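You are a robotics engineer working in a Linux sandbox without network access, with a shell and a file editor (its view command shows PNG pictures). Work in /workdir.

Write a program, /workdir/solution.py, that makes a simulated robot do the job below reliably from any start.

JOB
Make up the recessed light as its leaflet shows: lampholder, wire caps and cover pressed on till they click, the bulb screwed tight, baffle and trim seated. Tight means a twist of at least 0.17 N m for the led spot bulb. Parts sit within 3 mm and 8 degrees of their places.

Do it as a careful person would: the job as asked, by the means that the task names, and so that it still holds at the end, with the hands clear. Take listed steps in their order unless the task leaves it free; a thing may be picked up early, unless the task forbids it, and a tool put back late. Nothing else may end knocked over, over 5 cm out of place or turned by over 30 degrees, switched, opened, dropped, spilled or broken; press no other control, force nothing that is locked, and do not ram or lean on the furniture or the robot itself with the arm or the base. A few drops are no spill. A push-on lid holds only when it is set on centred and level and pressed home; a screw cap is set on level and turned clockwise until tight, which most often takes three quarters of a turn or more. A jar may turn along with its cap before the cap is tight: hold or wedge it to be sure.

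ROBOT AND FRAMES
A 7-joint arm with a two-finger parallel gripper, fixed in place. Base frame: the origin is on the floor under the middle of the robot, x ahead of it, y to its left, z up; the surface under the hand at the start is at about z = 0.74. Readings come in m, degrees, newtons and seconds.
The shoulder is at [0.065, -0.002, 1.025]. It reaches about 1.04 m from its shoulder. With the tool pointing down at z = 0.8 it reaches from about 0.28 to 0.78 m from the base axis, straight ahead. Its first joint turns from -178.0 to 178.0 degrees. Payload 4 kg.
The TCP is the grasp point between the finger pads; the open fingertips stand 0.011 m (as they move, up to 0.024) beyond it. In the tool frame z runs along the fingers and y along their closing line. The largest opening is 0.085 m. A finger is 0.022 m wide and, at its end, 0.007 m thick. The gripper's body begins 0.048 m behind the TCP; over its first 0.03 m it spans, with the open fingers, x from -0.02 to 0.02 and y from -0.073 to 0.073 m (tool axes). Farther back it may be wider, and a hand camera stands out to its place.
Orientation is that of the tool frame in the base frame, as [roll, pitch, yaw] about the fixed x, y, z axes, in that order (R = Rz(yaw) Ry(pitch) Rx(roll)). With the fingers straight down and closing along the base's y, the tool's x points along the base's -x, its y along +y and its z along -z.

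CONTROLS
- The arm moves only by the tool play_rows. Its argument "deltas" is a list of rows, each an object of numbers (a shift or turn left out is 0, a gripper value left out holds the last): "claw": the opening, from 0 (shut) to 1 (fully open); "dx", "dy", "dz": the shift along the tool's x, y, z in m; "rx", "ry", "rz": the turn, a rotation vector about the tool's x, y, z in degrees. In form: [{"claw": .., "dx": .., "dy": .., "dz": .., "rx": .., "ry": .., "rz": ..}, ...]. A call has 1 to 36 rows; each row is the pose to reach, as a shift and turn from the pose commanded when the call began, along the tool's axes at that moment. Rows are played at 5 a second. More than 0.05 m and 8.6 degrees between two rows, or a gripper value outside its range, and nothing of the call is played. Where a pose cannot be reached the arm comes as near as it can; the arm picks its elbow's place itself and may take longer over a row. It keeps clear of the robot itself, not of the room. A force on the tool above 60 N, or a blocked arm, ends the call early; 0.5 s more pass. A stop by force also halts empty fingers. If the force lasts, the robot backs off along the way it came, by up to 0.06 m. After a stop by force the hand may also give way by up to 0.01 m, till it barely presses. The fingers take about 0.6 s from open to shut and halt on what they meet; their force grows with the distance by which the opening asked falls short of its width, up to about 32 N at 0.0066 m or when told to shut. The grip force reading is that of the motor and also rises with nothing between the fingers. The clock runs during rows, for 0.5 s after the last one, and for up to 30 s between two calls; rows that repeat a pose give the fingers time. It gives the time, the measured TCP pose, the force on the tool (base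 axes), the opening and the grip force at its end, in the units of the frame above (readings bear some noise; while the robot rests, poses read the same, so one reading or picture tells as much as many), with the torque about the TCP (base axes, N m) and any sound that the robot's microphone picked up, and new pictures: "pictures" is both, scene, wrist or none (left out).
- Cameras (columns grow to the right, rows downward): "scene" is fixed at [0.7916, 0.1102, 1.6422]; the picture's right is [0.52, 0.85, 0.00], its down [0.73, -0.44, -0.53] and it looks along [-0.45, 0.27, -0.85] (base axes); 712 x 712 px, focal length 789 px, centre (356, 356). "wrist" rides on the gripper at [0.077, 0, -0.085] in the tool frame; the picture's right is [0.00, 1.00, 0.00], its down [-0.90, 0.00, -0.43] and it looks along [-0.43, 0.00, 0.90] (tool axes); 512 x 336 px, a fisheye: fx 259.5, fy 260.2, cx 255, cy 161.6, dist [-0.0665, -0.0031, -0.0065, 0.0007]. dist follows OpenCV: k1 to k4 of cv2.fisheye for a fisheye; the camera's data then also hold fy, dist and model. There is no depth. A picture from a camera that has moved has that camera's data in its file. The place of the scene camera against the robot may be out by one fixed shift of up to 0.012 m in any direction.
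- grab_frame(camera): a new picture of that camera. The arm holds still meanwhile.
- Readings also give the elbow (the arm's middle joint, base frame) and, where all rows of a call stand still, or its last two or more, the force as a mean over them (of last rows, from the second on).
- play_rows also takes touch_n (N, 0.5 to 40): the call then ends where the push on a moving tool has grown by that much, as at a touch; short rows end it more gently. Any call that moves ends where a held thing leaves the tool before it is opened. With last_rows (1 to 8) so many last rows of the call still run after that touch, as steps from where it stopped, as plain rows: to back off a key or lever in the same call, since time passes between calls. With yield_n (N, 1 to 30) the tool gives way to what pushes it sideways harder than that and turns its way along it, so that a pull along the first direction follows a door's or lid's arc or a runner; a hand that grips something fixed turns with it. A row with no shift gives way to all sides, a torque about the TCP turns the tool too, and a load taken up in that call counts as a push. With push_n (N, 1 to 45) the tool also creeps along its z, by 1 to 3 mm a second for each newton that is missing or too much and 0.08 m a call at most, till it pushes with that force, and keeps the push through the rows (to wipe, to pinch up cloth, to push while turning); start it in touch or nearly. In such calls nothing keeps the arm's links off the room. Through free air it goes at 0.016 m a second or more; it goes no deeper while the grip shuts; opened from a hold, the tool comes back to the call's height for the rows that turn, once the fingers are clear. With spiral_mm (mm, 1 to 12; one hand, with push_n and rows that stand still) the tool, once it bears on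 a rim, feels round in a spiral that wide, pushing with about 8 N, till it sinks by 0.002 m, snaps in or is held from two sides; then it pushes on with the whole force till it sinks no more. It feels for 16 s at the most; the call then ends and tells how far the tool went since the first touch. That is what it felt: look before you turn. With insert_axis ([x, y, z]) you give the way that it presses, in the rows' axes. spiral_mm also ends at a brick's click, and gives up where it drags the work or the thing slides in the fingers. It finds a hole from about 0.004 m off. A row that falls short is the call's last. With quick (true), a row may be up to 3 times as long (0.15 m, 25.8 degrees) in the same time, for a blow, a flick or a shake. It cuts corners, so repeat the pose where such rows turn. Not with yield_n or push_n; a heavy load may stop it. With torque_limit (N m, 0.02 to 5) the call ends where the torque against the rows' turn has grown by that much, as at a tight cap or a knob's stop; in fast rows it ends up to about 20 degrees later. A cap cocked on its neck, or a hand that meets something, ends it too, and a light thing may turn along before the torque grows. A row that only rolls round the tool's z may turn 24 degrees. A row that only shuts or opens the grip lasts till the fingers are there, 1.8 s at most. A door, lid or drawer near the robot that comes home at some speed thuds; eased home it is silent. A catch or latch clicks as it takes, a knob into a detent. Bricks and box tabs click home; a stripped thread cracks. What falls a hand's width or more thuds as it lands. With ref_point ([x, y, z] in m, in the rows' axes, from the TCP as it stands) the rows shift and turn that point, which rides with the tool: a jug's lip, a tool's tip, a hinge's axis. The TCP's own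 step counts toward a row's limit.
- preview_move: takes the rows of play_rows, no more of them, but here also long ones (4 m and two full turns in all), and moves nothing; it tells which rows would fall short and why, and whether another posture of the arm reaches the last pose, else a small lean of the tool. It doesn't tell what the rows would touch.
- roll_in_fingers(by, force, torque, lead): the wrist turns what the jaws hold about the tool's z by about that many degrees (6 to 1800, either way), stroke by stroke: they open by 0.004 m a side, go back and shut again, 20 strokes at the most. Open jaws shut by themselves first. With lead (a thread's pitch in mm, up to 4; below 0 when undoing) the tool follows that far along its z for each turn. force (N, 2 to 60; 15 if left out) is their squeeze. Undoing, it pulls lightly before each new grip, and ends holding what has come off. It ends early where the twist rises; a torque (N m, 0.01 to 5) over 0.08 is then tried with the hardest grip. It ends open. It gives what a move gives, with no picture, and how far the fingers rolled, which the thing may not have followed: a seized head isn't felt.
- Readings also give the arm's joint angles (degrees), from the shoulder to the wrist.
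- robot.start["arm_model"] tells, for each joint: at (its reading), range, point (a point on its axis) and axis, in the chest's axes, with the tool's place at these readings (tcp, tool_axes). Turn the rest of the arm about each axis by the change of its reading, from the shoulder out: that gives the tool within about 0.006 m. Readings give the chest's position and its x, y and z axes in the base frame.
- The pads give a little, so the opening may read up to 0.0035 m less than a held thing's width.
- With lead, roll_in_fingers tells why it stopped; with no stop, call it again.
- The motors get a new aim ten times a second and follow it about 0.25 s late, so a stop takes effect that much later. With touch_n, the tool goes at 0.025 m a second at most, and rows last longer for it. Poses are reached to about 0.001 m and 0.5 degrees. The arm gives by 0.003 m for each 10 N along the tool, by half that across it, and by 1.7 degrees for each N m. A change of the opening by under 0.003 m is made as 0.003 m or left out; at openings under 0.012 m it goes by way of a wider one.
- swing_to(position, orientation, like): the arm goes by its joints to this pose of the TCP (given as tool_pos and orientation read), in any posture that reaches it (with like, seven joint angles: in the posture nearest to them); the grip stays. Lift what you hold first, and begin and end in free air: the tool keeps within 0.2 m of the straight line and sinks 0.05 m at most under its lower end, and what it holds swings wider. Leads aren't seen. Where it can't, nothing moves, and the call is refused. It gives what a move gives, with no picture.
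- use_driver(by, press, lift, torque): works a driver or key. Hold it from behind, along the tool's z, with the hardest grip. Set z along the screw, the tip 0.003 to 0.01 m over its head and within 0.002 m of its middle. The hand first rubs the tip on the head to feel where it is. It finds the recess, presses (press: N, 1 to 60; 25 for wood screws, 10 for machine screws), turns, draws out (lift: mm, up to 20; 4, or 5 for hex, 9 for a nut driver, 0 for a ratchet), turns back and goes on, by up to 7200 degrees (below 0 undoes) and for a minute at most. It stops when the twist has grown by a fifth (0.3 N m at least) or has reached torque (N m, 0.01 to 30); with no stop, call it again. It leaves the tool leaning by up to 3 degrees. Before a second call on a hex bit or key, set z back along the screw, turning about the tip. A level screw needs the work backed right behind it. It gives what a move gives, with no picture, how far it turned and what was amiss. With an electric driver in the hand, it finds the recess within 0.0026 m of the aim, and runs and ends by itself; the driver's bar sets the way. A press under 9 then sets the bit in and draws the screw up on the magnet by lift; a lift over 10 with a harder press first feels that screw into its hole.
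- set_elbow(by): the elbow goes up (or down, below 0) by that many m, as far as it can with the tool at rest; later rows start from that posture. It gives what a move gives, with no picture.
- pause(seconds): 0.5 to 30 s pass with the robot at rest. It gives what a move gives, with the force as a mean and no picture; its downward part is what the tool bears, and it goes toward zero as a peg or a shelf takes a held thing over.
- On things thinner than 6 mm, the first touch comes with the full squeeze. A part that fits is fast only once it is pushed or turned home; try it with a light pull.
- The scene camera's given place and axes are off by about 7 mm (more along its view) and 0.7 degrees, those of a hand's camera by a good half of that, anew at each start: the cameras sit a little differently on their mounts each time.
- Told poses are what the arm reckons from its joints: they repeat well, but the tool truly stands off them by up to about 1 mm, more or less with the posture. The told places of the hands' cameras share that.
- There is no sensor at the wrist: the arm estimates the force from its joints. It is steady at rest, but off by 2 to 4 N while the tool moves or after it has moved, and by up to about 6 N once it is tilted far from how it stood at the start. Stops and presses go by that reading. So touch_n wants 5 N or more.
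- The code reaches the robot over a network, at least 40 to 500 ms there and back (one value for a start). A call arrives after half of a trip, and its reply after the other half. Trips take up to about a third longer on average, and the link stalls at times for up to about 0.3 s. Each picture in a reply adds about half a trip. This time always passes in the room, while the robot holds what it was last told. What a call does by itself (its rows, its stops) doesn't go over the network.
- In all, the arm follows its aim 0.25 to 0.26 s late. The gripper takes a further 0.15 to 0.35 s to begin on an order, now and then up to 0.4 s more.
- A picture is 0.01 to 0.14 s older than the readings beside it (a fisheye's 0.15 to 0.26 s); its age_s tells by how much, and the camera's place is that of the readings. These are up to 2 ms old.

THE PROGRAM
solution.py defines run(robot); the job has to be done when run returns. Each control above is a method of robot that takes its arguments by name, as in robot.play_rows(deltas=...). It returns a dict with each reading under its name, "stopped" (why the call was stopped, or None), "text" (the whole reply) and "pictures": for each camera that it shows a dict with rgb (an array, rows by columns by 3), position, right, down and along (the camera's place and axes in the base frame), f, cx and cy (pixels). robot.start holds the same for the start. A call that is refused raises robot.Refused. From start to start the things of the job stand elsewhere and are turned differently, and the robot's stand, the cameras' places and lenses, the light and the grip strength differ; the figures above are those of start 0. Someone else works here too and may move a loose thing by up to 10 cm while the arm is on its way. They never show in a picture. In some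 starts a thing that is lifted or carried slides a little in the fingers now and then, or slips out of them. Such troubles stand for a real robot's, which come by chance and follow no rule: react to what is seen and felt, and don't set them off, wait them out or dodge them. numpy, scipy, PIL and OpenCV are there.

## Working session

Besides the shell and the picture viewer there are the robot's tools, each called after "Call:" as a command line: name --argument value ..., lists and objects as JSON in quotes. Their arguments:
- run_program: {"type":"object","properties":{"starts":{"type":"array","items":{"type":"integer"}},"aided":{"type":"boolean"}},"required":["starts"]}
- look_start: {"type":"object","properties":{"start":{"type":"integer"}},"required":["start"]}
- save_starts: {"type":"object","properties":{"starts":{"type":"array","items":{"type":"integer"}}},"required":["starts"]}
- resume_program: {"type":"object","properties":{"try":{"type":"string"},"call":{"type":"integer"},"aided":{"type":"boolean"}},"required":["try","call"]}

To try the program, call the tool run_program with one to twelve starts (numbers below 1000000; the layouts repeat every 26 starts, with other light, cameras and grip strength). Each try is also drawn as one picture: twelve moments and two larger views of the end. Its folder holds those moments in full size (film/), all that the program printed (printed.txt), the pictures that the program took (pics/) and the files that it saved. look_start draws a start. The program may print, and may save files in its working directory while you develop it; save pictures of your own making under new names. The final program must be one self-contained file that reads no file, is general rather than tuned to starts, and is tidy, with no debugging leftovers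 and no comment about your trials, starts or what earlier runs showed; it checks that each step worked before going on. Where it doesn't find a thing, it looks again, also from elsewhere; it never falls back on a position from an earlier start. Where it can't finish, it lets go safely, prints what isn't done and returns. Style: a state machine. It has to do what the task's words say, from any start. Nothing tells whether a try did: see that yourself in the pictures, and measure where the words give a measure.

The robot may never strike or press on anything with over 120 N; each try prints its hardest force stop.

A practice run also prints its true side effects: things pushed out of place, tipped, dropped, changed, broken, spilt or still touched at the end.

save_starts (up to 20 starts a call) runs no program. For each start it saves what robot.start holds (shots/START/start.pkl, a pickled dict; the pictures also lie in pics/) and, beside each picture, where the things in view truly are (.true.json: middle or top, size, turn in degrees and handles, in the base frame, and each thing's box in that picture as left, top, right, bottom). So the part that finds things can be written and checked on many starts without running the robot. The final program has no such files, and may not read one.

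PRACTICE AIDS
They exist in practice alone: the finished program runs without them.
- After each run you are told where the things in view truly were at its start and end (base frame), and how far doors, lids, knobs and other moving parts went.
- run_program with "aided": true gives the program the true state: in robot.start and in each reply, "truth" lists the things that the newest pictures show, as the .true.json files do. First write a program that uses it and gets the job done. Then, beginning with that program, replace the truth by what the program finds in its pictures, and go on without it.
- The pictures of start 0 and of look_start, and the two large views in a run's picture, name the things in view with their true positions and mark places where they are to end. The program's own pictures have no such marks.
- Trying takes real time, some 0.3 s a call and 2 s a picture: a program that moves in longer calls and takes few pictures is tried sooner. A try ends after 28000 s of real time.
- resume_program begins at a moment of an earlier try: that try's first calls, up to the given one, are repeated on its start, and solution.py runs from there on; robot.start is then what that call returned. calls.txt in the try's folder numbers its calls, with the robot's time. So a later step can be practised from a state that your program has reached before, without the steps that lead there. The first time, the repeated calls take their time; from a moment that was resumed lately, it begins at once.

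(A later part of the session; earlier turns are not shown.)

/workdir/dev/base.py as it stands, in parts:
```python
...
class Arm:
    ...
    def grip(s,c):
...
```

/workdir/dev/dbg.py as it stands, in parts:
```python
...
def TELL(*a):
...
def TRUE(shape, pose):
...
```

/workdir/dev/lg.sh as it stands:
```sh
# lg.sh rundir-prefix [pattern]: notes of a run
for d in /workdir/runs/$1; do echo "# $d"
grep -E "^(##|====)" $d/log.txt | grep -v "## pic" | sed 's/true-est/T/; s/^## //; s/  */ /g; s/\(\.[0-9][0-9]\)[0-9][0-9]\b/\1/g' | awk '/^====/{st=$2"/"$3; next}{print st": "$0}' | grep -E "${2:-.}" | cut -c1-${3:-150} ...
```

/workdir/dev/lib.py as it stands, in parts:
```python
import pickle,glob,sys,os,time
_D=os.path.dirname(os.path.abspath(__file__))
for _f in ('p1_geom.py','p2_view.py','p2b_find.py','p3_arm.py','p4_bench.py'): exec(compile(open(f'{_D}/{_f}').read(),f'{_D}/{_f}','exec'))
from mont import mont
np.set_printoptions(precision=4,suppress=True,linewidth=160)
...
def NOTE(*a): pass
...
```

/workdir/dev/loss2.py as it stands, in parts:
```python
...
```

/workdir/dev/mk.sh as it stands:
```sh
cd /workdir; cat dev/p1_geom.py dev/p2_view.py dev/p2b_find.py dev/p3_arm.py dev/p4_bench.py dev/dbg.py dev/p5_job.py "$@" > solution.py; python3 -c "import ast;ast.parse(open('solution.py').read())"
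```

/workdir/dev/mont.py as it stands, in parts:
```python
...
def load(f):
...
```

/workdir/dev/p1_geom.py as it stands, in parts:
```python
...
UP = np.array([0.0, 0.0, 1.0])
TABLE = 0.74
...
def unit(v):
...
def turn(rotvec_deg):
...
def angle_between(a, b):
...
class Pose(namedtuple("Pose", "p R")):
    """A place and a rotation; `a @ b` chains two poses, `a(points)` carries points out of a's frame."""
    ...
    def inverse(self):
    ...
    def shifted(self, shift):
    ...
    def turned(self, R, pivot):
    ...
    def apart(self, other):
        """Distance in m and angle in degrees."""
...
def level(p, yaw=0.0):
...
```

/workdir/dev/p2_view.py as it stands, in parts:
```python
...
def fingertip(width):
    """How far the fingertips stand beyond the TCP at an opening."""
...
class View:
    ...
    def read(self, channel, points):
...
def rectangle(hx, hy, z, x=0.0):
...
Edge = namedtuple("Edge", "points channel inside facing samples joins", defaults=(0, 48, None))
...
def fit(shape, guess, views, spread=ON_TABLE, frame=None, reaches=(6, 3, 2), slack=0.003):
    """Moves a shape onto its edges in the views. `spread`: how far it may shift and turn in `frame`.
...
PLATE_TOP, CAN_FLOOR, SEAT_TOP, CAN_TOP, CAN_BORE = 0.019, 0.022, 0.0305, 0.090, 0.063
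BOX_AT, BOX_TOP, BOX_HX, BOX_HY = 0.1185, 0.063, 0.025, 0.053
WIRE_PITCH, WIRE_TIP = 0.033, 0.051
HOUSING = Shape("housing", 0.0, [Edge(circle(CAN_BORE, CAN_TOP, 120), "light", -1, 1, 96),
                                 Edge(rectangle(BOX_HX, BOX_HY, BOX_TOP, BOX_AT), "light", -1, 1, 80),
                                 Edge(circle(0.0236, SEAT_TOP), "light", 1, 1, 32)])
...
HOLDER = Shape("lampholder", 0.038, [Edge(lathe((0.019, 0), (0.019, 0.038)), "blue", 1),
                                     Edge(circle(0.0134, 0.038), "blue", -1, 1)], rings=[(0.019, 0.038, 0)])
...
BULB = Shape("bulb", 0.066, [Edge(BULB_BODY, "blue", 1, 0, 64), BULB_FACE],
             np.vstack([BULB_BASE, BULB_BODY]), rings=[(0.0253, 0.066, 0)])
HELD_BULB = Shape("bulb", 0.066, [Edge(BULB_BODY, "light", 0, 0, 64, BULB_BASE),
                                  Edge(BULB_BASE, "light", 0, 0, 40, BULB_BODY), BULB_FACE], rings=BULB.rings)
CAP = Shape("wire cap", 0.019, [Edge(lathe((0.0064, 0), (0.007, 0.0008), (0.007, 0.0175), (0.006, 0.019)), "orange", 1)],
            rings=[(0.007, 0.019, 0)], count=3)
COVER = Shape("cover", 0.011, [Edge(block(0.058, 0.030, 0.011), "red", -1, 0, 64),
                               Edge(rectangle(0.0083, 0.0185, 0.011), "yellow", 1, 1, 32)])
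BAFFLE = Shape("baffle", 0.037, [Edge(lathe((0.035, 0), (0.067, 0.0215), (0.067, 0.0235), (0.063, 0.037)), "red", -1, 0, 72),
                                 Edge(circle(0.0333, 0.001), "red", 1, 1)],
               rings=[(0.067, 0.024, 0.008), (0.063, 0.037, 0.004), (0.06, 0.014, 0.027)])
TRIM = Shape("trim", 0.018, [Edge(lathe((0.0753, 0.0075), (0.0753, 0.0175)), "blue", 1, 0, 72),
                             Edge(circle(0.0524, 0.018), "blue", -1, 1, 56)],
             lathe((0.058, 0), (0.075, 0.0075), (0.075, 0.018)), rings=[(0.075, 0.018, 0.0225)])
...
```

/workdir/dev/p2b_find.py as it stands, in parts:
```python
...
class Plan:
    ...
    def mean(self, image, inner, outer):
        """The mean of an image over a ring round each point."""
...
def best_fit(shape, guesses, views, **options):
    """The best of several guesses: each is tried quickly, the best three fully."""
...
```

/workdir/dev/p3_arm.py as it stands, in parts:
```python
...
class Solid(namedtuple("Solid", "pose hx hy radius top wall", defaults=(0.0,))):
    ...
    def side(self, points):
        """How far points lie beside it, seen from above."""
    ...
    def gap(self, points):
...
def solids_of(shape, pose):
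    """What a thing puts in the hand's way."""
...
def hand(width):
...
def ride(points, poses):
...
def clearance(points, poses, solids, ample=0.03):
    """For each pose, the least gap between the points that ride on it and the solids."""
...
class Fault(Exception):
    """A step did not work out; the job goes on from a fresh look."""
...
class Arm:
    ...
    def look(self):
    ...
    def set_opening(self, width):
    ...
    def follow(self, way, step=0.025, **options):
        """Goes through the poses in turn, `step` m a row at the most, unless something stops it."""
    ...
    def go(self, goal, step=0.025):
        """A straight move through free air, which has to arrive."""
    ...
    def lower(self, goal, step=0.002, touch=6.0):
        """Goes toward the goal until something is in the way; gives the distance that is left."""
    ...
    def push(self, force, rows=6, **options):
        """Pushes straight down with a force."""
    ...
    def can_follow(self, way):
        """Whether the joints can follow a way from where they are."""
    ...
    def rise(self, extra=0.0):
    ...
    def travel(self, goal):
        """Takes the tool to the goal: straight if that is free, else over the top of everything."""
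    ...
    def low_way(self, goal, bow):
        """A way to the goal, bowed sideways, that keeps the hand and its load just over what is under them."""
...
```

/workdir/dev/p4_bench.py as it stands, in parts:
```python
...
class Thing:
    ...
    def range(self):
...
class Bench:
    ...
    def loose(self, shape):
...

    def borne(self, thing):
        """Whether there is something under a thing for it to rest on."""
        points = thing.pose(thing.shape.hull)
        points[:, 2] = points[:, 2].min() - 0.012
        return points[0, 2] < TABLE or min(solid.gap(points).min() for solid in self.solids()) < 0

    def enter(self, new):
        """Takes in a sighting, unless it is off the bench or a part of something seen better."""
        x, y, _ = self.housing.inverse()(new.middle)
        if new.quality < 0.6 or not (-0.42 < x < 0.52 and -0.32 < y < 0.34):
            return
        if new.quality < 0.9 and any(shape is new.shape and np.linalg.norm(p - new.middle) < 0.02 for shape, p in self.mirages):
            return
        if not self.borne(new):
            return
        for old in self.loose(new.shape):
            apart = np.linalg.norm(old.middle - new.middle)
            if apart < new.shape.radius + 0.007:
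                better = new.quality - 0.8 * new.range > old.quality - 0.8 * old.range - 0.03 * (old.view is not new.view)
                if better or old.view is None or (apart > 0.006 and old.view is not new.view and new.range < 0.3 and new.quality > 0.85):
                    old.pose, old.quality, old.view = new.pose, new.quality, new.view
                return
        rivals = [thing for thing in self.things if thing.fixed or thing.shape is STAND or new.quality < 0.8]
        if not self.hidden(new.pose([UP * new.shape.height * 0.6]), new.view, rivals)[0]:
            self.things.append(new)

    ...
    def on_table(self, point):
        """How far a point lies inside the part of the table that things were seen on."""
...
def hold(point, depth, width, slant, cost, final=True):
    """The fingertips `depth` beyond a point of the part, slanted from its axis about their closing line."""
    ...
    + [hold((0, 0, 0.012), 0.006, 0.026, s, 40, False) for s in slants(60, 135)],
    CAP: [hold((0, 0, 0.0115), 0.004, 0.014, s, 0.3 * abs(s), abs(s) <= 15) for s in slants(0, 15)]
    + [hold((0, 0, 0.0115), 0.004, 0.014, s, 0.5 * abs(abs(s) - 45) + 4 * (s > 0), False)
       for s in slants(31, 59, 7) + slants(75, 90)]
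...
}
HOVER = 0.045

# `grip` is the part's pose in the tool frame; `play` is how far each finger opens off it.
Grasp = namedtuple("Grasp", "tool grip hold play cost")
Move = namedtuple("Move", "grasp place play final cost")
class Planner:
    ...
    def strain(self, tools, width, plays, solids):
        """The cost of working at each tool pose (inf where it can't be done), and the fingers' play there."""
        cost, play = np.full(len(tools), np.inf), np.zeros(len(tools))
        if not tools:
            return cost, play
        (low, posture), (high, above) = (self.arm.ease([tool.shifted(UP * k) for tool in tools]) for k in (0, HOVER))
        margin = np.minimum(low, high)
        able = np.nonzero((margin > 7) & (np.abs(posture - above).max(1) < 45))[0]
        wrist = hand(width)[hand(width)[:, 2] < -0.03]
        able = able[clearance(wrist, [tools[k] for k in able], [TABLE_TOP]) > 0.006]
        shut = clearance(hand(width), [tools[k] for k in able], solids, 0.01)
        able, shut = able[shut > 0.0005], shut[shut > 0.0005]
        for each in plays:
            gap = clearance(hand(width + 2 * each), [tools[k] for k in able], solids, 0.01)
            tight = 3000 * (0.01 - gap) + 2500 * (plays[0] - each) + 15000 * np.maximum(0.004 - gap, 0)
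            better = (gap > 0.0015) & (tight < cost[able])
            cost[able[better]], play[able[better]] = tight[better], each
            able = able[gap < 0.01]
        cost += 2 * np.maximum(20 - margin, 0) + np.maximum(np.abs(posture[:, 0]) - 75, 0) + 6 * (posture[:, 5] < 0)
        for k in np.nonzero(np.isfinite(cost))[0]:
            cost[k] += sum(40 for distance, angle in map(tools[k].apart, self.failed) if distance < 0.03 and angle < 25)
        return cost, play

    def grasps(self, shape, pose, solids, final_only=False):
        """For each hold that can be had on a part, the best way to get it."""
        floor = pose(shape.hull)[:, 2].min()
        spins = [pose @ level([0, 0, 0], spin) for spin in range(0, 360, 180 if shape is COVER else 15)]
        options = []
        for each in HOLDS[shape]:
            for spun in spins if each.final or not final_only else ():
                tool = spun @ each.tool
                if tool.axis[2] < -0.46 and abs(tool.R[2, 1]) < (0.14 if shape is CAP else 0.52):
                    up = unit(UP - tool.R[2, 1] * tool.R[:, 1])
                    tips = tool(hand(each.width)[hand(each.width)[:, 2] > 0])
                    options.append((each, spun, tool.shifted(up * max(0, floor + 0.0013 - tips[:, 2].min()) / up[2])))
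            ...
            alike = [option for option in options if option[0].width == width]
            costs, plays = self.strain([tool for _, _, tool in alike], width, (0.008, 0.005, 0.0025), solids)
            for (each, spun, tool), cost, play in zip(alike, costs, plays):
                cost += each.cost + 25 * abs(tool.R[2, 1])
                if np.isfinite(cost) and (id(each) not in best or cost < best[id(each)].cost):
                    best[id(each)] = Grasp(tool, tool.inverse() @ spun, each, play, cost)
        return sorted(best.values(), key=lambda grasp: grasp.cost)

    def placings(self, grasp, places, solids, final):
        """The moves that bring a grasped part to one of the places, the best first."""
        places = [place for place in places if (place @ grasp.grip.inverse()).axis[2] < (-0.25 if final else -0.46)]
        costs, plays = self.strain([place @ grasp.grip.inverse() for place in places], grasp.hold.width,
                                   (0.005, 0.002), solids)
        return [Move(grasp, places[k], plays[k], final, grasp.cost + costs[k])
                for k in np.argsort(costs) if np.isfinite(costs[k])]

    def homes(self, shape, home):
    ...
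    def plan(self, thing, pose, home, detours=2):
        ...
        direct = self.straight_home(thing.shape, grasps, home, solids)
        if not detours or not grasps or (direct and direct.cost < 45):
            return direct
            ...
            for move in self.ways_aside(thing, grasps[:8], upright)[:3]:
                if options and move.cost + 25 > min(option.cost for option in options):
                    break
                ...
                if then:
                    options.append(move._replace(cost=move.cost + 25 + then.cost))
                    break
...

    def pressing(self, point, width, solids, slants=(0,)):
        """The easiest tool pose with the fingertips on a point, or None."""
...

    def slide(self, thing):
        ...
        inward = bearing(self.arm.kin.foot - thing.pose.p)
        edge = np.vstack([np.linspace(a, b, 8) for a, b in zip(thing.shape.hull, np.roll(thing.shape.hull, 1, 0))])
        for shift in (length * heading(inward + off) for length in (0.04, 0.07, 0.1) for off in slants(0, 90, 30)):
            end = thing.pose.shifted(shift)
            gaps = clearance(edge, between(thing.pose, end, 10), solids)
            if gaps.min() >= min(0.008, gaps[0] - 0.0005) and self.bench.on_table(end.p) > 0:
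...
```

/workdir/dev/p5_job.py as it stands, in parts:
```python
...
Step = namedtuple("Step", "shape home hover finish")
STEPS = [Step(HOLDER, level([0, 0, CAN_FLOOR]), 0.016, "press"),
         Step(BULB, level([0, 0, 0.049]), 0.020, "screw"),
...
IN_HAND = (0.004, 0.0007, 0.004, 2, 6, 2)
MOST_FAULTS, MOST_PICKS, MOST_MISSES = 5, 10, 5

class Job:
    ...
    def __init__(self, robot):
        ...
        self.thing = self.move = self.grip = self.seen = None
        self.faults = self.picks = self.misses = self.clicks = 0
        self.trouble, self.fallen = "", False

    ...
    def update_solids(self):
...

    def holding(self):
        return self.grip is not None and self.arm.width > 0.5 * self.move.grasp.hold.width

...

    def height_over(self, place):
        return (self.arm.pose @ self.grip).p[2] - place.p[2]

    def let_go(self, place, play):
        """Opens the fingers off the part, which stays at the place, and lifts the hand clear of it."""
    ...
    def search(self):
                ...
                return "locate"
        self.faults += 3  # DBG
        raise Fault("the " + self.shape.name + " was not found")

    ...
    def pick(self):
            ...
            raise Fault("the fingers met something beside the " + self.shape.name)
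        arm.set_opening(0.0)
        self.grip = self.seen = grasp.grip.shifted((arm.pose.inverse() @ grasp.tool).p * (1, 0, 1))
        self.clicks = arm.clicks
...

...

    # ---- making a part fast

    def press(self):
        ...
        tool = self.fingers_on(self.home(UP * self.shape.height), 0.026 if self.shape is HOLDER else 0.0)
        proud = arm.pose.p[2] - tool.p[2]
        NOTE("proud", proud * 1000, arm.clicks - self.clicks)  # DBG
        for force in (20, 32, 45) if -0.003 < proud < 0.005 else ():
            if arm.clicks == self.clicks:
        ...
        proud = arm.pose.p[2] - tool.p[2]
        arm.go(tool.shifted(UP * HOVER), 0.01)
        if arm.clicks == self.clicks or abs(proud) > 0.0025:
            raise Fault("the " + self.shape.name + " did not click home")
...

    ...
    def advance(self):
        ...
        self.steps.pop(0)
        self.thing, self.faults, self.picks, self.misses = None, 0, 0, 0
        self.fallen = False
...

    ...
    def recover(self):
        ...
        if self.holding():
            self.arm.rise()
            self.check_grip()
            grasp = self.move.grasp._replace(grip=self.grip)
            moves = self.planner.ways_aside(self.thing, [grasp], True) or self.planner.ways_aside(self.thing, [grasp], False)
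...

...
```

```bash
cd /workdir; python3 - <<'E'
p='dev/p2_view.py'; s=open(p).read()
s=s.replace('''                               Edge(rectangle(0.0083, 0.0185, 0.011), "yellow", 1, 1, 32)])''','''                               Edge(rectangle(0.0083, 0.0185, 0.011), "yellow", 1, 1, 32)],
              np.mgrid[-0.058:0.058:9j, -0.03:0.03:5j, 0:0.011:2j].reshape(3, -1).T)''')
open(p,'w').write(s)

p='dev/p4_bench.py'; s=open(p).read()
old=s[s.index('    def borne('):s.index('    def enter(')]
new='''    def borne(self, thing):
        """Whether there is something under a thing for it to rest on."""
        points = thing.pose(thing.shape.hull)
        points[:, 2] = points[:, 2].min() - 0.01
        under = [solid for other in self.things if other not in self.loose(thing.shape)
                 for solid in solids_of(other.shape, other.pose)]
        return points[0, 2] < TABLE or np.mean(np.min([solid.gap(points) for solid in under], axis=0) < 0) > 0.5

'''
s=s.replace(old,new)
s=s.replace('''    CAP: [hold((0, 0, 0.0115), 0.004, 0.014, s, 0.3 * abs(s), abs(s) <= 15) for s in slants(0, 15)]
''','''    CAP: [hold((0, 0, 0.0115), depth, 0.014, s, 0.3 * abs(s) + 20 * (depth < 0.005))
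          for s in slants(0, 15) for depth in (0.004, 0.009)]
''')
s=s.replace('''Grasp = namedtuple("Grasp", "tool grip hold play cost")''','''Grasp = namedtuple("Grasp", "tool posture grip hold play cost")''')
s=s.replace('''        """The cost of working at each tool pose (inf where it can't be done), and the fingers' play there."""
        cost, play = np.full(len(tools), np.inf), np.zeros(len(tools))
        if not tools:
            return cost, play
''','''        """The cost of working at each tool pose (inf where it can't be done), the fingers' play and the posture."""
        cost, play = np.full(len(tools), np.inf), np.zeros(len(tools))
        if not tools:
            return cost, play, np.zeros((0, 7))
''')
s=s.replace('''        return cost, play

    def grasps''','''        return cost, play, posture

    def grasps''')
s=s.replace('''            costs, plays = self.strain([tool for _, _, tool in alike], width, (0.008, 0.005, 0.0025), solids)
            for (each, spun, tool), cost, play in zip(alike, costs, plays):''','''            strains = self.strain([tool for _, _, tool in alike], width, (0.008, 0.005, 0.0025), solids)
            for (each, spun, tool), cost, play, posture in zip(alike, *strains):''')
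s=s.replace("Grasp(tool, tool.inverse() @ spun, each, play, cost)","Grasp(tool, posture, tool.inverse() @ spun, each, play, cost)")
s=s.replace('''        costs, plays = self.strain([place @ grasp.grip.inverse() for place in places], grasp.hold.width,
                                   (0.005, 0.002), solids)
''','''        tools = [place @ grasp.grip.inverse() for place in places]
        costs, plays, postures = self.strain(tools, grasp.hold.width, (0.005, 0.002), solids)
        costs += 0.06 * np.abs(postures - grasp.posture).max(1) + 15 * (postures[:, 5] * grasp.posture[5] < 0)
''')
s=s.replace('''    def pressing(''','''    def carry_way(self, goal):
        """The way to a goal on which the load would come to least harm in a fall, or None if the arm has none."""
        middle = self.arm.load.mean(0)

        def risk(way):
            places = ride(middle[None], way)[:, 0]
            over_things = np.min([solid._replace(wall=0).side(places) for solid in self.arm.solids], axis=0) < 0.015
            near_edge = np.array([self.bench.on_table(place) for place in places]) < 0.01
            return np.sum(0.5 + (places[:, 2] - TABLE) / 0.03 + 2 * over_things + 2 * near_edge)

        length = np.linalg.norm(goal(middle) - self.arm.pose(middle))
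        ways = [self.arm.low_way(goal, bow / 100) for bow in slants(0, min(21, int(100 * length)), 3)]
        return next((way for way in sorted(ways, key=risk) if self.arm.can_follow(way)), None)

    def pressing(''')
s=s.replace('''        edge = np.vstack([np.linspace(a, b, 8) for a, b in zip(thing.shape.hull, np.roll(thing.shape.hull, 1, 0))])
''','').replace("gaps = clearance(edge, between","gaps = clearance(thing.shape.hull, between")
open(p,'w').write(s)

p='dev/p5_job.py'; s=open(p).read()
old=s[s.index('STEPS = ['):s.index('MOST_FAULTS,')]
new='''STEPS = [Step(HOLDER, level([0, 0, CAN_FLOOR]), 0.030, "press"),
         Step(BULB, level([0, 0, 0.049]), 0.045, "screw"),
         Step(CAP, level([BOX_AT, -WIRE_PITCH, 0.0405]), 0.022, "press"),
         Step(CAP, level([BOX_AT, WIRE_PITCH, 0.0405]), 0.022, "press"),
         Step(CAP, level([BOX_AT, 0, 0.0405]), 0.022, "press"),
         Step(COVER, level([BOX_AT, 0, 0.0535], 90), 0.022, "press"),
         Step(BAFFLE, level([0, 0, 0.0675]), 0.045, "seat"),
         Step(TRIM, level([0, 0, 0.097]), 0.022, "seat")]
BULB_TIGHT_AT, BULB_PITCH_MM, BULB_TWIST = 0.039, 3.6, 0.25
LEANING = (0.02, 0.02, 0.01, 15, 15, 15)
'''
s=s.replace(old,new)
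old=s[s.index('    def holding('):s.index('    def height_over(')]
new='''    def shut_to(self):
        """The opening asked for a grip. It is not quite shut, so that a part that slips isn't flicked away."""
        return self.move.grasp.hold.width - (0.003 if self.shape is CAP else 0.007)

    def holding(self):
        return self.grip is not None and self.arm.width > self.shut_to() + 0.0012

    def see_grip(self, anyhow=False):
        """The part's pose in the tool frame as the picture shows it: slid down, or, with `anyhow`, swung round."""
        arm, shape = self.arm, HELD_BULB if self.shape is BULB else self.shape
        across = arm.pose.R[:, 1]
        down = unit(across[2] * across - UP)
        pads = Pose(arm.pose([0, 0, fingertip(arm.width) - 0.006]), np.column_stack([np.cross(across, down), across, down]))
        options = dict(views=[arm.look()], frame=pads, reaches=(10, 6, 3, 2), slack=0.001)
        last = arm.pose @ self.seen
        found = fit(shape, last, spread=(0, 0.0004, 0.006, 0, 6 * (self.shape in (HOLDER, BULB)), 0), **options)
        NOTE("grip q", found.quality, "moved", (found.pose.p - last.p) @ pads.R * 1000, float(found.pose.apart(last)[1]), TRUE(self.shape, arm.pose @ self.grip))  # DBG
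        if anyhow and found.quality < 0.7:
            guesses = [last.turned(turn(across * angle), pads.p).shifted(pads.R @ (x, 0, z))
                       for angle in range(-84, 85, 14) for x in (-0.008, 0, 0.008) for z in (-0.004, 0.004, 0.012)]
            swung = best_fit(shape, guesses, spread=(0.004, 0.0007, 0.004, 2, 6, 2), **options)
            NOTE("swung q", swung.quality, angle_between(swung.pose.axis, last.axis))  # DBG
            if swung.quality > found.quality + 0.3 and angle_between(swung.pose.axis, last.axis) > 12:
                found = swung
        return arm.pose.inverse() @ (found.pose if found.quality > 0.45 else last)

    def check_grip(self, anyhow=False):
        """Whether the part has moved in the fingers since it was last seen there; if so, the grip is corrected."""
        if not self.holding():
            raise Fault("the " + self.shape.name + " slipped out of the fingers")
        seen = self.see_grip(anyhow)
        distance, angle = seen.apart(self.seen)
        if distance < 0.0015 and angle < 2.5:
            return False
        self.grip, self.seen = seen @ self.seen.inverse() @ self.grip, seen
        self.update_solids()
        NOTE("slid %.1f mm %.1f deg" % (distance * 1000, angle), TRUE(self.shape, self.arm.pose @ self.grip))  # DBG
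        return True

    def tool_for(self, place):
        return place @ self.grip.inverse()

    def land(self, place):
        """Lowers the held part until it touches down at the place or on something over it."""
        if self.arm.lower(self.tool_for(place).shifted(UP * 0.012), 0.005, 8) < 0.003:
            self.arm.lower(self.tool_for(place).shifted(-UP * 0.004), 0.0015)
        NOTE("landed", self.height_over(place) * 1000)  # DBG

'''
s=s.replace(old,new)
old=s[s.index('        arm.set_opening(0.0)\n        self.grip = '):s.index('    # ---- making a part fast')]
new='''        arm.set_opening(self.shut_to())
        self.grip = self.seen = grasp.grip.shifted((arm.pose.inverse() @ grasp.tool).p * (1, 0, 1))
        self.clicks = arm.clicks
        self.update_solids()
        if not self.holding() or arm.width > grasp.hold.width + 0.004:
            self.planner.failed.append(grasp.tool)
            self.let_go(thing.pose, grasp.play)
            raise Fault("the fingers did not take the " + self.shape.name)
        self.seen = self.see_grip()
        return "carry"

    def carry(self):
        """Takes the part over its place, keeping it low, and makes up for any slide in the fingers."""
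        arm, planner, solids = self.arm, self.planner, self.bench.solids(self.thing)
        for _ in range(3):
            move = self.move
            grasp = move.grasp._replace(grip=self.grip, posture=arm.joints)
            moves = (planner.placings(grasp, [move.place], solids, move.final)
                     or planner.placings(grasp, planner.homes(self.shape, self.home) if move.final else [], solids, True))
            if not moves:
                raise Fault("the " + self.shape.name + " has turned too far in the fingers")
            self.move = moves[0]
            goal = self.tool_for(self.move.place).shifted(UP * (self.steps[0].hover if move.final else 0.012))
            way = planner.carry_way(goal)
            NOTE("way", len(way) if way else None, max(w(arm.load)[:, 2].min() for w in way) - TABLE if way else 0)  # DBG
            if way and arm.follow(way):
                raise Fault("a move was stopped: " + arm.reply["stopped"])
            arm.go(goal) if way else arm.travel(goal)
            if not self.check_grip(anyhow=True):
                break
        return "insert" if self.move.final else "set_down"

    def set_down(self):
        place = self.move.place
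        self.land(place)
        if self.height_over(place) > 0.002:
            self.arm.push(6, 4)
        self.let_go(place, self.move.play)
        return "locate"

    def insert(self):
        """Lowers the part into its place, feeling round for the opening where it lands too high."""
        arm, place, step = self.arm, self.move.place, self.steps[0]
        for _ in range(2):
            self.land(place)
            arm.push(14 if step.finish == "press" else 6)
            NOTE("pushed", self.height_over(place) * 1000)  # DBG
            if self.height_over(place) > 0.003:
                self.check_grip()
            if self.height_over(place) > 0.003:
                TELL("spiral", self.height_over(place) * 1000)  # DBG
                arm.push(12, spiral_mm=4)
                NOTE("spiralled", self.height_over(place) * 1000)  # DBG
            if self.holding() and -0.007 < self.height_over(place) <= 0.003:
                self.let_go(place, self.move.play)
                return step.finish
            arm.go(arm.pose.shifted(UP * (step.hover - self.height_over(place))), 0.005)
            self.check_grip(anyhow=True)
            self.carry()
            place = self.move.place
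        raise Fault("the " + self.shape.name + " would not go in")

'''
s=s.replace(old,new)
s=s.replace('''        proud = arm.pose.p[2] - tool.p[2]
        arm.go(tool.shifted(UP * HOVER), 0.01)
        if arm.clicks == self.clicks or abs(proud) > 0.0025:''','''        arm.go(tool.shifted(UP * HOVER), 0.01)
        if arm.clicks == self.clicks or abs(proud) > 0.005:''')
s=s.replace('''            self.arm.rise()
            self.check_grip()
            grasp = self.move.grasp._replace(grip=self.grip)''','''            self.arm.go(self.arm.pose.shifted(UP * 0.01))
            self.check_grip(anyhow=True)
            grasp = self.move.grasp._replace(grip=self.grip, posture=self.arm.joints)''')
s=s.replace('MOST_FAULTS, MOST_PICKS, MOST_MISSES = 5, 10, 5','MOST_FAULTS, MOST_PICKS, MOST_MISSES = 8, 14, 6').replace("self.faults += 3  # DBG","self.faults += 8  # DBG")
open(p,'w').write(s)
E
sh dev/mk.sh; cat dev/ev3.py; python3 - <<'E'
exec(open('/workdir/dev/lib.py').read().replace('__file__','"/workdir/dev/lib.py"').replace('from mont import mont',''))
print(slants(0,0,3),slants(0,7,3),slants(0,21,3))
E
```

```text
import sys; sys.path.insert(0,'/workdir/dev')
from lib import *
from multiprocessing import Pool
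cv2.setNumThreads(1)
W=pickle.load(open('/workdir/dev/W.pkl','rb'))
SH={s.name:s for s in list(FINDERS)+[HOUSING,LEAFLET]}
def one(w):
    i,things,marks=w
    P={n:Pose(p,R) for n,p,R in things}; H=P['housing']
    B=Bench(H,P['leaflet']); B.table_marks=marks
    B.things+=[Thing(SH[n],Pose(p,R)) for n,p,R in things if SH[n] in FINDERS]
    a=Arm(FakeRobot(i)); pl=Planner(a,B)
    steps=[(HOLDER,H@level([0,0,0.022])),(BULB,H@level([0,0,0.049]))]+[(CAP,H@level([BOX_AT,k*WIRE_PITCH,0.0405])) for k in (0,-1,1)]+[(COVER,H@level([BOX_AT,0,0.0535],90)),(BAFFLE,H@level([0,0,0.0675])),(TRIM,H@level([0,0,0.097]))]
    s=f'{i:2d}'; t0=time.process_time()
    for sh,home in steps:
        s+=f' | {sh.name[-4:]}'
        for n in range(4):
            a.solids=B.solids()
            opts=[(t,pl.plan(t,t.pose,home,2-min(n,2))) for t in B.loose(sh)]
            opts=[o for o in opts if o[1]]
            if not opts:
                t=B.loose(sh)[0]; s+=f' NONE(r{np.hypot(*(t.middle-a.kin.foot)[:2]):.2f}) {pl.slide(t) if sh is COVER else ""}'; t.pose=home; t.fixed=True; break
            t,m=min(opts,key=lambda o:o[1].cost)
            s+=f' {m.cost:.0f}'+('' if m.grasp.play>0.007 else f'p{m.grasp.play*1000:.0f}')
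            t.pose=m.place
            if m.final: t.fixed=True; break
    return s+f' t{time.process_time()-t0:.0f}'
if __name__=='__main__':
    sel=[int(x) for x in sys.argv[1:]]
    for s in Pool(2).imap(one,[w for w in W if not sel or w[0] in sel]): print(s,flush=True)
[0] [-6, -3, 0, 3, 6] [-21, -18, -15, -12, -9, -6, -3, 0, 3, 6, 9, 12, 15, 18, 21]
```

```bash
cd /workdir; python3 - <<'E'
p='dev/p5_job.py'; s=open(p).read()
old=s[s.index('        for _ in range(2):\n            self.land(place)'):s.index('    # ---- making a part fast')]
new='''        self.land(place)
        arm.push(14 if step.finish == "press" else 6)
        NOTE("pushed", self.height_over(place) * 1000)  # DBG
        if self.height_over(place) > 0.003:
            self.check_grip()
        if self.height_over(place) > 0.003:
            TELL("spiral", self.height_over(place) * 1000)  # DBG
            arm.push(12, spiral_mm=4)
            NOTE("spiralled", self.height_over(place) * 1000)  # DBG
        if self.holding() and -0.007 < self.height_over(place) <= 0.003:
            self.let_go(place, self.move.play)
            return step.finish
        arm.go(arm.pose.shifted(UP * (step.hover - self.height_over(place))), 0.005)
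        self.refusals += 1
        if self.refusals % 2 == 0:
            raise Fault("the " + self.shape.name + " would not go in")
        return "carry"

'''
s=s.replace(old,new)
s=s.replace("self.faults = self.picks = self.misses = self.clicks = 0","self.faults = self.picks = self.misses = self.refusals = self.clicks = 0")
s=s.replace("self.thing, self.faults, self.picks, self.misses = None, 0, 0, 0","self.thing = None\n        self.faults = self.picks = self.misses = self.refusals = 0")
open(p,'w').write(s)
E
sh dev/mk.sh; time python3 dev/ev3.py
```

```text
 0 | lder 11 | bulb 9 |  cap 76p5 14 |  cap 133 83 47 |  cap 183 97 46 | over 32 | ffle 14 | trim 3 t15
 1 | lder 11 | bulb 23 |  cap 111 48 15 |  cap 168 81 49 |  cap 213 82 49 | over 17 | ffle 13 | trim 3 t20
 2 | lder 10 | bulb 11 |  cap 85 15 |  cap 138 85 49 |  cap 183 87 53 | over 29 | ffle 13 | trim 8 t16
 3 | lder 10 | bulb 19 |  cap 57 15 |  cap 160 86 52 |  cap 160 82 50 | over 32 | ffle 13 | trim 3 t15
 4 | lder 10 | bulb 10 |  cap 55 14 |  cap 103 49 |  cap 122 49 | over 23 | ffle 13 | trim 3 t26
 5 | lder 11 | bulb 11 |  cap 58 15 |  cap 106p5 51 |  cap 107 47 | over 70 | ffle 13 | trim 4 t22
 6 | lder 13 | bulb 18 |  cap 122 72 14 |  cap 164 87 44 |  cap 241 107 50 | over 21 | ffle 13 | trim 10 t18
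 7 | lder 10 | bulb 10 |  cap 77 15 |  cap 158 93 51 |  cap 213 109 52 | over 26 | ffle 13 | trim 5 t15
 8 | lder 11 | bulb 17 |  cap 81 15 |  cap 140 83 49 |  cap 180p5 80 47 | over 20 | ffle 20 | trim 4 t14
 9 | lder 11 | bulb 21 |  cap 117 57 15 |  cap 155 87 52 |  cap 197 86 50 | over 28 | ffle 20 | trim 9 t17
10 | lder 11 | bulb 16 |  cap 85 15 |  cap 163 86 50 |  cap 177 83 50 | over 21 | ffle 13 | trim 4 t15
11 | lder 10 | bulb 5 |  cap 51 15 |  cap 182 89 53 |  cap 219 95 48 | over 23 | ffle 13 | trim 3 t18
12 | lder 11 | bulb 30 |  cap 94 44 15 |  cap 143 83 50 |  cap 206 95 49 | over NONE(r0.79) [-0.0869 -0.0495 -0.    ] | ffle 13 | trim 4 t15
13 | lder 10 | bulb 20 |  cap 125 16 |  cap 178 88 50 |  cap 187 89 51 | over 23 | ffle 22 | trim 14 t16
14 | lder 10 | bulb 35 |  cap 91 15 |  cap 158 89 52 |  cap 195 91 52 | over 24 | ffle 20 | trim 3 t22
15 | lder 10 | bulb 31 |  cap 69 16 |  cap 162 86 44 |  cap 201 102 50 | over 22 | ffle 14 | trim 3 t20
16 | lder 11 | bulb 24 |  cap 63 15 |  cap 169 92 53 |  cap 176 81 49 | over 24 | ffle 13 | trim 3 t22
17 | lder 11 | bulb 29 |  cap 67 14 |  cap 176 88 51 |  cap 173 88 51 | over 23 | ffle 14 | trim 3 t16
18 | lder 10 | bulb 34 |  cap 61 15 |  cap 145 79 49 |  cap 191 98 50 | over 18 | ffle 13 | trim 9 t18
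19 | lder 10 | bulb 11 |  cap 81 14 |  cap 126 47 |  cap 161 80 50 | over 23 | ffle 14 | trim 2 t18
21 | lder 11 | bulb 5 |  cap 57 15 |  cap 112 50 |  cap 150 87 50 | over 32 | ffle 23 | trim 13 t19
22 | lder 10 | bulb 16 |  cap 47 15 |  cap 88 49 |  cap 131 79 48 | over 25 | ffle 13 | trim 3 t19
23 | lder 40 | bulb 15 |  cap 70 14 |  cap 134p2 51 |  cap 299p2 96 45 | over 18 | ffle 13 | trim 3 t19
24 | lder 10 | bulb 85 9 |  cap 83p5 14 |  cap 136 79 44 |  cap 193 82 44 | over NONE(r0.77) [-0.0528 -0.0459 -0.    ] | ffle 14 | trim 3 t20
25 | lder 11 | bulb 21 |  cap 118p2 15 |  cap 155 88 51 |  cap 181 86 48 | over 19 | ffle 13 | trim 3 t19
real	3m56.870s
user	7m32.561s
sys	0m0.784s
```

```bash
cd /workdir; cat > /tmp/t.py <<'E'
import sys; sys.path.insert(0,'/workdir/dev')
from lib import *
H=level([0.5,0.3,TABLE],-45); S=solids_of(HOUSING,H)+solids_of(BULB,H@level([0,0,0.039]))
for y,others in ((-1,()),(1,(-1,)),(0,(-1,1))):
  SS=S+[s for k in others for s in solids_of(CAP,H@level([BOX_AT,k*WIRE_PITCH,0.0405]))]
  for d in (0.004,0.0065,0.009):
    out=[]
    for sl in (0,15,-15):
      h=hold((0,0,0.0115),d,0.014,sl,0)
      yaws=np.arange(0,360,5); T=[H@level([BOX_AT,y*WIRE_PITCH,0.0405],a)@h.tool for a in yaws]
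      g=clearance(hand(0.018),T,SS); k=np.argmax(g); out.append(f'slant {sl}: yaw {yaws[k]} gap {g[k]*1000:.1f} (15° grid {g[::3].max()*1000:.1f})')
    print(y,d,' | '.join(out))
E
python3 /tmp/t.py
```

```text
-1 0.004 slant 0: yaw 90 gap 3.0 (15° grid 3.0) | slant 15: yaw 270 gap 3.0 (15° grid 3.0) | slant -15: yaw 90 gap 3.0 (15° grid 3.0)
-1 0.0065 slant 0: yaw 90 gap 3.0 (15° grid 3.0) | slant 15: yaw 90 gap 3.0 (15° grid 3.0) | slant -15: yaw 270 gap 3.0 (15° grid 3.0)
-1 0.009 slant 0: yaw 90 gap 3.0 (15° grid 3.0) | slant 15: yaw 90 gap 3.0 (15° grid 3.0) | slant -15: yaw 270 gap 3.0 (15° grid 3.0)
1 0.004 slant 0: yaw 90 gap 3.0 (15° grid 3.0) | slant 15: yaw 270 gap 3.0 (15° grid 3.0) | slant -15: yaw 90 gap 3.0 (15° grid 3.0)
1 0.0065 slant 0: yaw 90 gap 3.0 (15° grid 3.0) | slant 15: yaw 90 gap 3.0 (15° grid 3.0) | slant -15: yaw 270 gap 3.0 (15° grid 3.0)
1 0.009 slant 0: yaw 90 gap 3.0 (15° grid 3.0) | slant 15: yaw 270 gap 3.0 (15° grid 3.0) | slant -15: yaw 90 gap 3.0 (15° grid 3.0)
0 0.004 slant 0: yaw 325 gap 5.0 (15° grid 4.0) | slant 15: yaw 180 gap 4.0 (15° grid 4.0) | slant -15: yaw 0 gap 4.0 (15° grid 4.0)
0 0.0065 slant 0: yaw 325 gap 5.0 (15° grid 4.0) | slant 15: yaw 180 gap 4.0 (15° grid 4.0) | slant -15: yaw 0 gap 4.0 (15° grid 4.0)
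0 0.009 slant 0: yaw 325 gap 5.0 (15° grid 4.0) | slant 15: yaw 180 gap 4.0 (15° grid 4.0) | slant -15: yaw 0 gap 4.0 (15° grid 4.0)
```

```bash
cd /workdir; sed -i 's/move.cost + 25 > min/move.cost + DETOUR > min/; s/move.cost + 25 + then.cost/move.cost + DETOUR + then.cost/; s/^HOVER = 0.045/HOVER = 0.045\nDETOUR = 45/; s/(direct and direct.cost < 45)/(direct and direct.cost < DETOUR + 15)/' dev/p4_bench.py; sh dev/mk.sh
```

```text
(no output)
```

Call:
run_program --starts '[2,3,6,12]' --aided true

```text
start 2: the program ran to its end; ended at 1405 s after 591 calls; force stops 0; side effects: none; picture: runs/024_start2/film.png
truly, at the start (base frame, m): light baffle middle [0.149, 0.545, 0.758], turned 163.0 degrees; light trim ring middle [0.272, 0.752, 0.749], turned 129.0 degrees; porcelain lampholder middle [0.253, 0.456, 0.759], turned -54.0 degrees; led spot bulb middle [0.612, 0.337, 0.76], turned 72.0 degrees; push-on wire cap middle [0.31, 0.417, 0.747], turned -164.0 degrees; push-on wire cap middle [0.417, 0.21, 0.747], turned -22.0 degrees; push-on wire cap middle [0.543, 0.416, 0.747], turned 139.0 degrees; splice cover middle [0.456, 0.367, 0.745], turned 163.0 degrees
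truly, at the end (base frame, m): light baffle middle [0.34, 0.536, 0.826], turned 134.0 degrees; light trim ring middle [0.34, 0.536, 0.846], turned 161.0 degrees; porcelain lampholder middle [0.34, 0.537, 0.781], turned -43.0 degrees; led spot bulb middle [0.34, 0.537, 0.812], turned -62.0 degrees; splice cover middle [0.423, 0.454, 0.799], turned 135.0 degrees; recessed light leaflet middle [0.592, 0.737, 0.873], turned -47.0 degrees
bulb/insert t160: spiral 5.9272
cap/locate t556: not where it was 0.9583 [0.5587 0.3745 0.7495] true-est [-9.7 12.5 -2.5] tilt 90/0.0 dyaw -79
cap/carry t607: FAULT the wire cap has turned too far in the fingers
cap/carry t744: FAULT a move was stopped: stopped in row 5: the held thing left the tool; the commanded pose is now the measured one
cap/locate t1085: not where it was 0.9236 [0.5587 0.3745 0.7495] true-est [ 0.3  0.5 -0.5] tilt 0/0.0 dyaw -56
cap/locate t1093: not where it was 1.0000 [0.5582 0.3749 0.7495] true-est [ 0.8  0.1 -0.5] tilt 0/0.0 dyaw -156
cap/locate t1101: not where it was 1.0000 [0.558  0.375  0.7495] true-est [ 1.   0.  -0.5] tilt 0/0.0 dyaw -156
cap/locate t1109: not where it was 1.0000 [0.5581 0.3749 0.7495] true-est [ 0.9  0.1 -0.5] tilt 0/0.0 dyaw -156
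cap/locate t1118: not where it was 1.0000 [0.558  0.3752 0.7495] true-est [ 1.  -0.2 -0.5] tilt 0/0.0 dyaw -156
cover/carry t1217: FAULT a move was stopped: stopped in row 15: the held thing left the tool; the commanded pose is now the measured one
The light is made up.

start 3: the program ran to its end; ended at 990 s after 414 calls; force stops 0; side effects: none; picture: runs/024_start3/film.png
truly, at the start (base frame, m): light baffle middle [0.208, 0.541, 0.758], turned 178.0 degrees; light trim ring middle [0.314, 0.719, 0.749], turned -52.0 degrees; porcelain lampholder middle [0.522, 0.336, 0.759], turned -89.0 degrees; led spot bulb middle [0.438, 0.268, 0.76], turned 32.0 degrees; push-on wire cap middle [0.671, 0.336, 0.747], turned 25.0 degrees; push-on wire cap middle [0.379, 0.351, 0.747], turned 154.0 degrees; push-on wire cap middle [0.492, 0.219, 0.747], turned -88.0 degrees; splice cover middle [0.755, 0.435, 0.745], turned -76.0 degrees
truly, at the end (base frame, m): light baffle middle [0.411, 0.537, 0.826], turned 148.0 degrees; light trim ring middle [0.411, 0.537, 0.846], turned -38.0 degrees; porcelain lampholder middle [0.41, 0.537, 0.781], turned -85.0 degrees; led spot bulb middle [0.41, 0.537, 0.812], turned -93.0 degrees; splice cover middle [0.494, 0.454, 0.799], turned -45.0 degrees; recessed light leaflet middle [0.586, 0.793, 0.873], turned -41.0 degrees
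The light is made up.

start 6: the program ran to its end; ended at 1204 s after 527 calls; force stops 0; side effects: none; picture: runs/024_start6/film.png
truly, at the start (base frame, m): light baffle middle [0.32, 0.488, 0.758], turned 178.0 degrees; light trim ring middle [0.554, 0.627, 0.749], turned -166.0 degrees; porcelain lampholder middle [0.569, 0.266, 0.759], turned -13.0 degrees; led spot bulb middle [0.284, 0.029, 0.76], turned 85.0 degrees; push-on wire cap middle [0.404, 0.204, 0.747], turned 41.0 degrees; push-on wire cap middle [0.283, 0.346, 0.747], turned -7.0 degrees; push-on wire cap middle [0.561, 0.371, 0.747], turned -59.0 degrees; splice cover middle [0.501, 0.094, 0.745], turned -28.0 degrees
truly, at the end (base frame, m): light baffle middle [0.469, 0.39, 0.826], turned 178.0 degrees; light trim ring middle [0.469, 0.391, 0.846], turned 148.0 degrees; porcelain lampholder middle [0.47, 0.39, 0.781], turned 16.0 degrees; led spot bulb middle [0.47, 0.39, 0.812], turned -158.0 degrees; splice cover middle [0.47, 0.272, 0.799], turned -90.0 degrees; recessed light leaflet middle [0.771, 0.413, 0.873], turned -93.0 degrees
cap/pick t319: moved? 0.0000
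cap/carry t419: FAULT the wire cap has turned too far in the fingers
cap/locate t528: not where it was 0.9028 [0.6001 0.2105 0.7495] true-est [ 15.9 -60.5  -0.5] tilt 0/0.0 dyaw -19
cap/carry t769: FAULT the wire cap has turned too far in the fingers
The light is made up.

start 12: the program ran to its end; ended at 1003 s after 449 calls; force stops 0; side effects: none; picture: runs/024_start12/film.png
truly, at the start (base frame, m): light baffle middle [0.176, 0.56, 0.758], turned 68.0 degrees; light trim ring middle [0.309, 0.705, 0.749], turned 46.0 degrees; porcelain lampholder middle [0.526, 0.071, 0.759], turned -79.0 degrees; led spot bulb middle [0.371, 0.358, 0.76], turned 129.0 degrees; push-on wire cap middle [0.563, 0.444, 0.747], turned 109.0 degrees; push-on wire cap middle [0.396, 0.281, 0.747], turned 33.0 degrees; push-on wire cap middle [0.679, 0.18, 0.747], turned 78.0 degrees; splice cover middle [0.747, 0.39, 0.745], turned 9.0 degrees
truly, at the end (base frame, m): light baffle middle [0.41, 0.467, 0.826], turned 23.0 degrees; light trim ring middle [0.411, 0.467, 0.846], turned 57.0 degrees; porcelain lampholder middle [0.41, 0.467, 0.781], turned -64.0 degrees; led spot bulb middle [0.41, 0.467, 0.812], turned -173.0 degrees; splice cover middle [0.494, 0.383, 0.799], turned -45.0 degrees; recessed light leaflet middle [0.61, 0.684, 0.873], turned -43.0 degrees
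cap/carry t320: FAULT a move was stopped: stopped in row 22: the held thing left the tool; the commanded pose is now the measured one
The light is made up.
```

```bash
cd /workdir; sh dev/lg.sh "024*" "(swung|slid|FAULT|way None|moved\?)" 150; python3 dev/loss2.py '024*'
```

```text
# /workdir/runs/024_start12
bulb/carry: way None 0
bulb/carry: swung q 0.69 3.06
cap/carry: !! FAULT a move was stopped: stopped in row 22: the held thing left the tool; the commanded pose is now the measured one
cap/carry: way None 0
cap/carry: swung q 0.79 19.16
cap/carry: way None 0
cap/carry: way None 0
cap/carry: way None 0
cover/carry: way None 0
cover/carry: swung q 0.89 1.10
baffle/carry: swung q 0.88 0.41
trim/carry: slid 1.9 mm 0.0 deg T [-0.5 -0.5 0.5] tilt 0/0.2 dyaw 42
# /workdir/runs/024_start2
bulb/carry: swung q 0.70 4.81
bulb/carry: slid 3.1 mm 3.2 deg T [-1.2 1.1 -1. ] tilt 3/3.0 dyaw 10
cap/carry: way None 0
cap/carry: way None 0
cap/carry: swung q 0.75 41.25
cap/carry: slid 3.6 mm 41.3 deg T [-2.8 5.2 3.9] tilt 0/41.1 dyaw -11
cap/carry: swung q 0.83 50.99
cap/carry: slid 17.5 mm 51.0 deg T [2.4 0.7 9.1] tilt 90/39.1 dyaw 92
cap/carry: !! FAULT the wire cap has turned too far in the fingers
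cap/carry: swung q 0.70 8.30
cap/carry: !! FAULT a move was stopped: stopped in row 5: the held thing left the tool; the commanded pose is now the measured one
cap/carry: way None 0
cap/carry: swung q 1.00 5.25
cap/carry: swung q 0.79 49.08
cover/carry: !! FAULT a move was stopped: stopped in row 15: the held thing left the tool; the commanded pose is now the measured one
cover/carry: way None 0
cover/carry: swung q 0.87 0.69
baffle/carry: swung q 0.97 1.49
trim/carry: slid 4.8 mm 0.0 deg T [ 0.6 -0.7 1.1] tilt 1/0.2 dyaw -34
# /workdir/runs/024_start3
lampholder/carry: slid 1.6 mm 2.8 deg T [-0.1 0.8 -1.3] tilt 0/2.9 dyaw -89
bulb/carry: swung q 0.60 12.35
bulb/carry: slid 3.0 mm 2.5 deg T [ 0.1 1.1 -1.1] tilt 0/2.6 dyaw 11
bulb/carry: swung q 0.66 2.03
cap/carry: way None 0
cap/carry: swung q 0.79 5.75
cap/carry: way None 0
cap/carry: swung q 0.84 63.63
cap/carry: slid 1.7 mm 0.0 deg T [ 2.2 -1. -1.2] tilt 2/0.1 dyaw -11
cap/carry: swung q 0.84 64.54
cap/carry: way None 0
cap/carry: way None 0
cap/carry: swung q 0.79 8.84
cover/carry: swung q 0.84 5.06
cover/carry: slid 4.0 mm 0.0 deg T [1.2 1.7 2. ] tilt 5/0.0 dyaw -91
cover/carry: swung q 0.84 5.11
baffle/carry: swung q 0.87 0.90
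# /workdir/runs/024_start6
bulb/carry: slid 2.2 mm 2.0 deg T [ 0.2 -0.6 -1.4] tilt 1/2.1 dyaw 19
cap/pick: !! moved? 0.00
cap/carry: swung q 0.75 21.60
cap/carry: slid 5.4 mm 21.6 deg T [0.5 0.6 0.8] tilt 7/21.6 dyaw -11
cap/carry: !! FAULT the wire cap has turned too far in the fingers
cap/carry: swung q 0.95 15.90
cap/carry: slid 4.3 mm 15.9 deg T [-0.1 -1.3 2.6] tilt 3/15.8 dyaw -20
cap/carry: way None 0
cap/carry: swung q 0.95 79.95
cap/carry: slid 13.4 mm 80.0 deg T [-1.9 -0.6 -4.8] tilt 5/80.1 dyaw -39
cap/carry: !! FAULT the wire cap has turned too far in the fingers
cap/carry: way None 0
trim/carry: swung q 1.00 1.58
024_start12 v023_cap_pick lost at [0.229 0.114 0.038] others [[0.12, -0.14, 0.01], [0.39, -0.01, 0.01]]
    -> [([0.228, 0.127, 0.007], 88), ([0.121, -0.142, 0.007], 90), ([0.393, -0.013, 0.007], 90)]
/024_start2 v064_cap_pick lost at [0.302 0.022 0.039] others [[0.12, -0.03, 0.05], [0.29, -0.18, 0.01]]
    -> [([0.118, -0.032, 0.05], 0), ([0.286, -0.177, 0.007], 90), ([0.256, 0.043, 0.007], 90)]
/024_start2 v112_cover_pick lost at [ 0.149 -0.029  0.131] others [[0.2, -0.04, 0.01]]
    -> [([0.224, -0.102, 0.005], 0)]
```

```bash
cd /workdir; grep -n "not where\|FAULT\|moved?" -B3 runs/024_start2/log.txt runs/024_start6/log.txt | grep "pic\|!!" | cut -c6-120; sh dev/lg.sh "024*" " way " | awk '/^#/{printf "\n"; next}{printf "%s:%s/%.2f ", substr($1,1,3),$3,$4}'
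```

```text
024_start2/log.txt-331-## pic v045_cap_locate.pkl
024_start2/log.txt:332:## !! not where it was 0.9583 [0.5587 0.3745 0.7495] true-est [-9.7 12.5 -2.5] tilt 90/0.0 d
024_start2/log.txt:370:## !! FAULT the wire cap has turned too far in the fingers
024_start2/log.txt:460:## !! FAULT a move was stopped: stopped in row 5: the held thing left the tool; the commande
024_start2/log.txt-682-## pic v094_cap_locate.pkl
024_start2/log.txt:683:## !! not where it was 0.9236 [0.5587 0.3745 0.7495] true-est [ 0.3  0.5 -0.5] tilt 0/0.0 dy
024_start2/log.txt-692-## pic v096_cap_locate.pkl
024_start2/log.txt:693:## !! not where it was 1.0000 [0.5582 0.3749 0.7495] true-est [ 0.8  0.1 -0.5] tilt 0/0.0 dy
024_start2/log.txt-702-## pic v098_cap_locate.pkl
024_start2/log.txt:703:## !! not where it was 1.0000 [0.558  0.375  0.7495] true-est [ 1.   0.  -0.5] tilt 0/0.0 dy
024_start2/log.txt-712-## pic v100_cap_locate.pkl
024_start2/log.txt:713:## !! not where it was 1.0000 [0.5581 0.3749 0.7495] true-est [ 0.9  0.1 -0.5] tilt 0/0.0 dy
024_start2/log.txt-722-## pic v102_cap_locate.pkl
024_start2/log.txt:723:## !! not where it was 1.0000 [0.558  0.3752 0.7495] true-est [ 1.  -0.2 -0.5] tilt 0/0.0 dy
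024_start2/log.txt:804:## !! FAULT a move was stopped: stopped in row 15: the held thing left the tool; the command
024_start6/log.txt-156-## pic v023_cap_pick.pkl
024_start6/log.txt:158:## !! moved? 0.0000
024_start6/log.txt:235:## !! FAULT the wire cap has turned too far in the fingers
024_start6/log.txt-310-## pic v045_cap_locate.pkl
024_start6/log.txt:311:## !! not where it was 0.9028 [0.6001 0.2105 0.7495] true-est [ 15.9 -60.5  -0.5] tilt 0/0.0
024_start6/log.txt:485:## !! FAULT the wire cap has turned too far in the fingers

lam:29/0.10 bul:None/0.00 cap:30/0.03 cap:8/0.01 cap:None/0.00 cap:None/0.00 cap:7/0.01 cap:None/0.00 cap:None/0.00 cap:17/0.01 cap:13/0.07 cov:None/0.00 baf:20/0.11 tri:20/0.11 tri:2/0.11 
lam:10/0.10 bul:25/0.10 bul:4/0.09 cap:None/0.00 cap:10/0.07 cap:8/0.01 cap:None/0.00 cap:9/0.01 cap:10/0.01 cap:13/0.01 cap:18/0.01 cap:37/0.01 cap:16/0.03 cap:None/0.00 cap:31/0.07 cap:18/0.01 cap:35/0.01 cap:13/0.07 cov:12/0.07 cov:None/0.00 baf:16/0.11 tri:18/0.11 tri:3/0.11 
lam:17/0.10 lam:2/0.05 bul:21/0.10 bul:3/0.09 cap:None/0.00 cap:10/0.07 cap:7/0.03 cap:None/0.00 cap:2/0.01 cap:None/0.00 cap:None/0.00 cap:32/0.04 cap:14/0.07 cov:20/0.07 cov:4/0.07 baf:17/0.11 tri:17/0.11 
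lam:13/0.10 bul:29/0.10 bul:3/0.09 cap:13/0.04 cap:39/0.01 cap:26/0.02 cap:41/0.01 cap:7/0.01 cap:29/0.07 cap:16/0.01 cap:None/0.00 cap:11/0.07 cap:12/0.08 cap:11/0.07 cap:16/0.01 cap:None/0.00 cap:13/0.07 cov:19/0.09 baf:16/0.11 tri:20/0.11 
```

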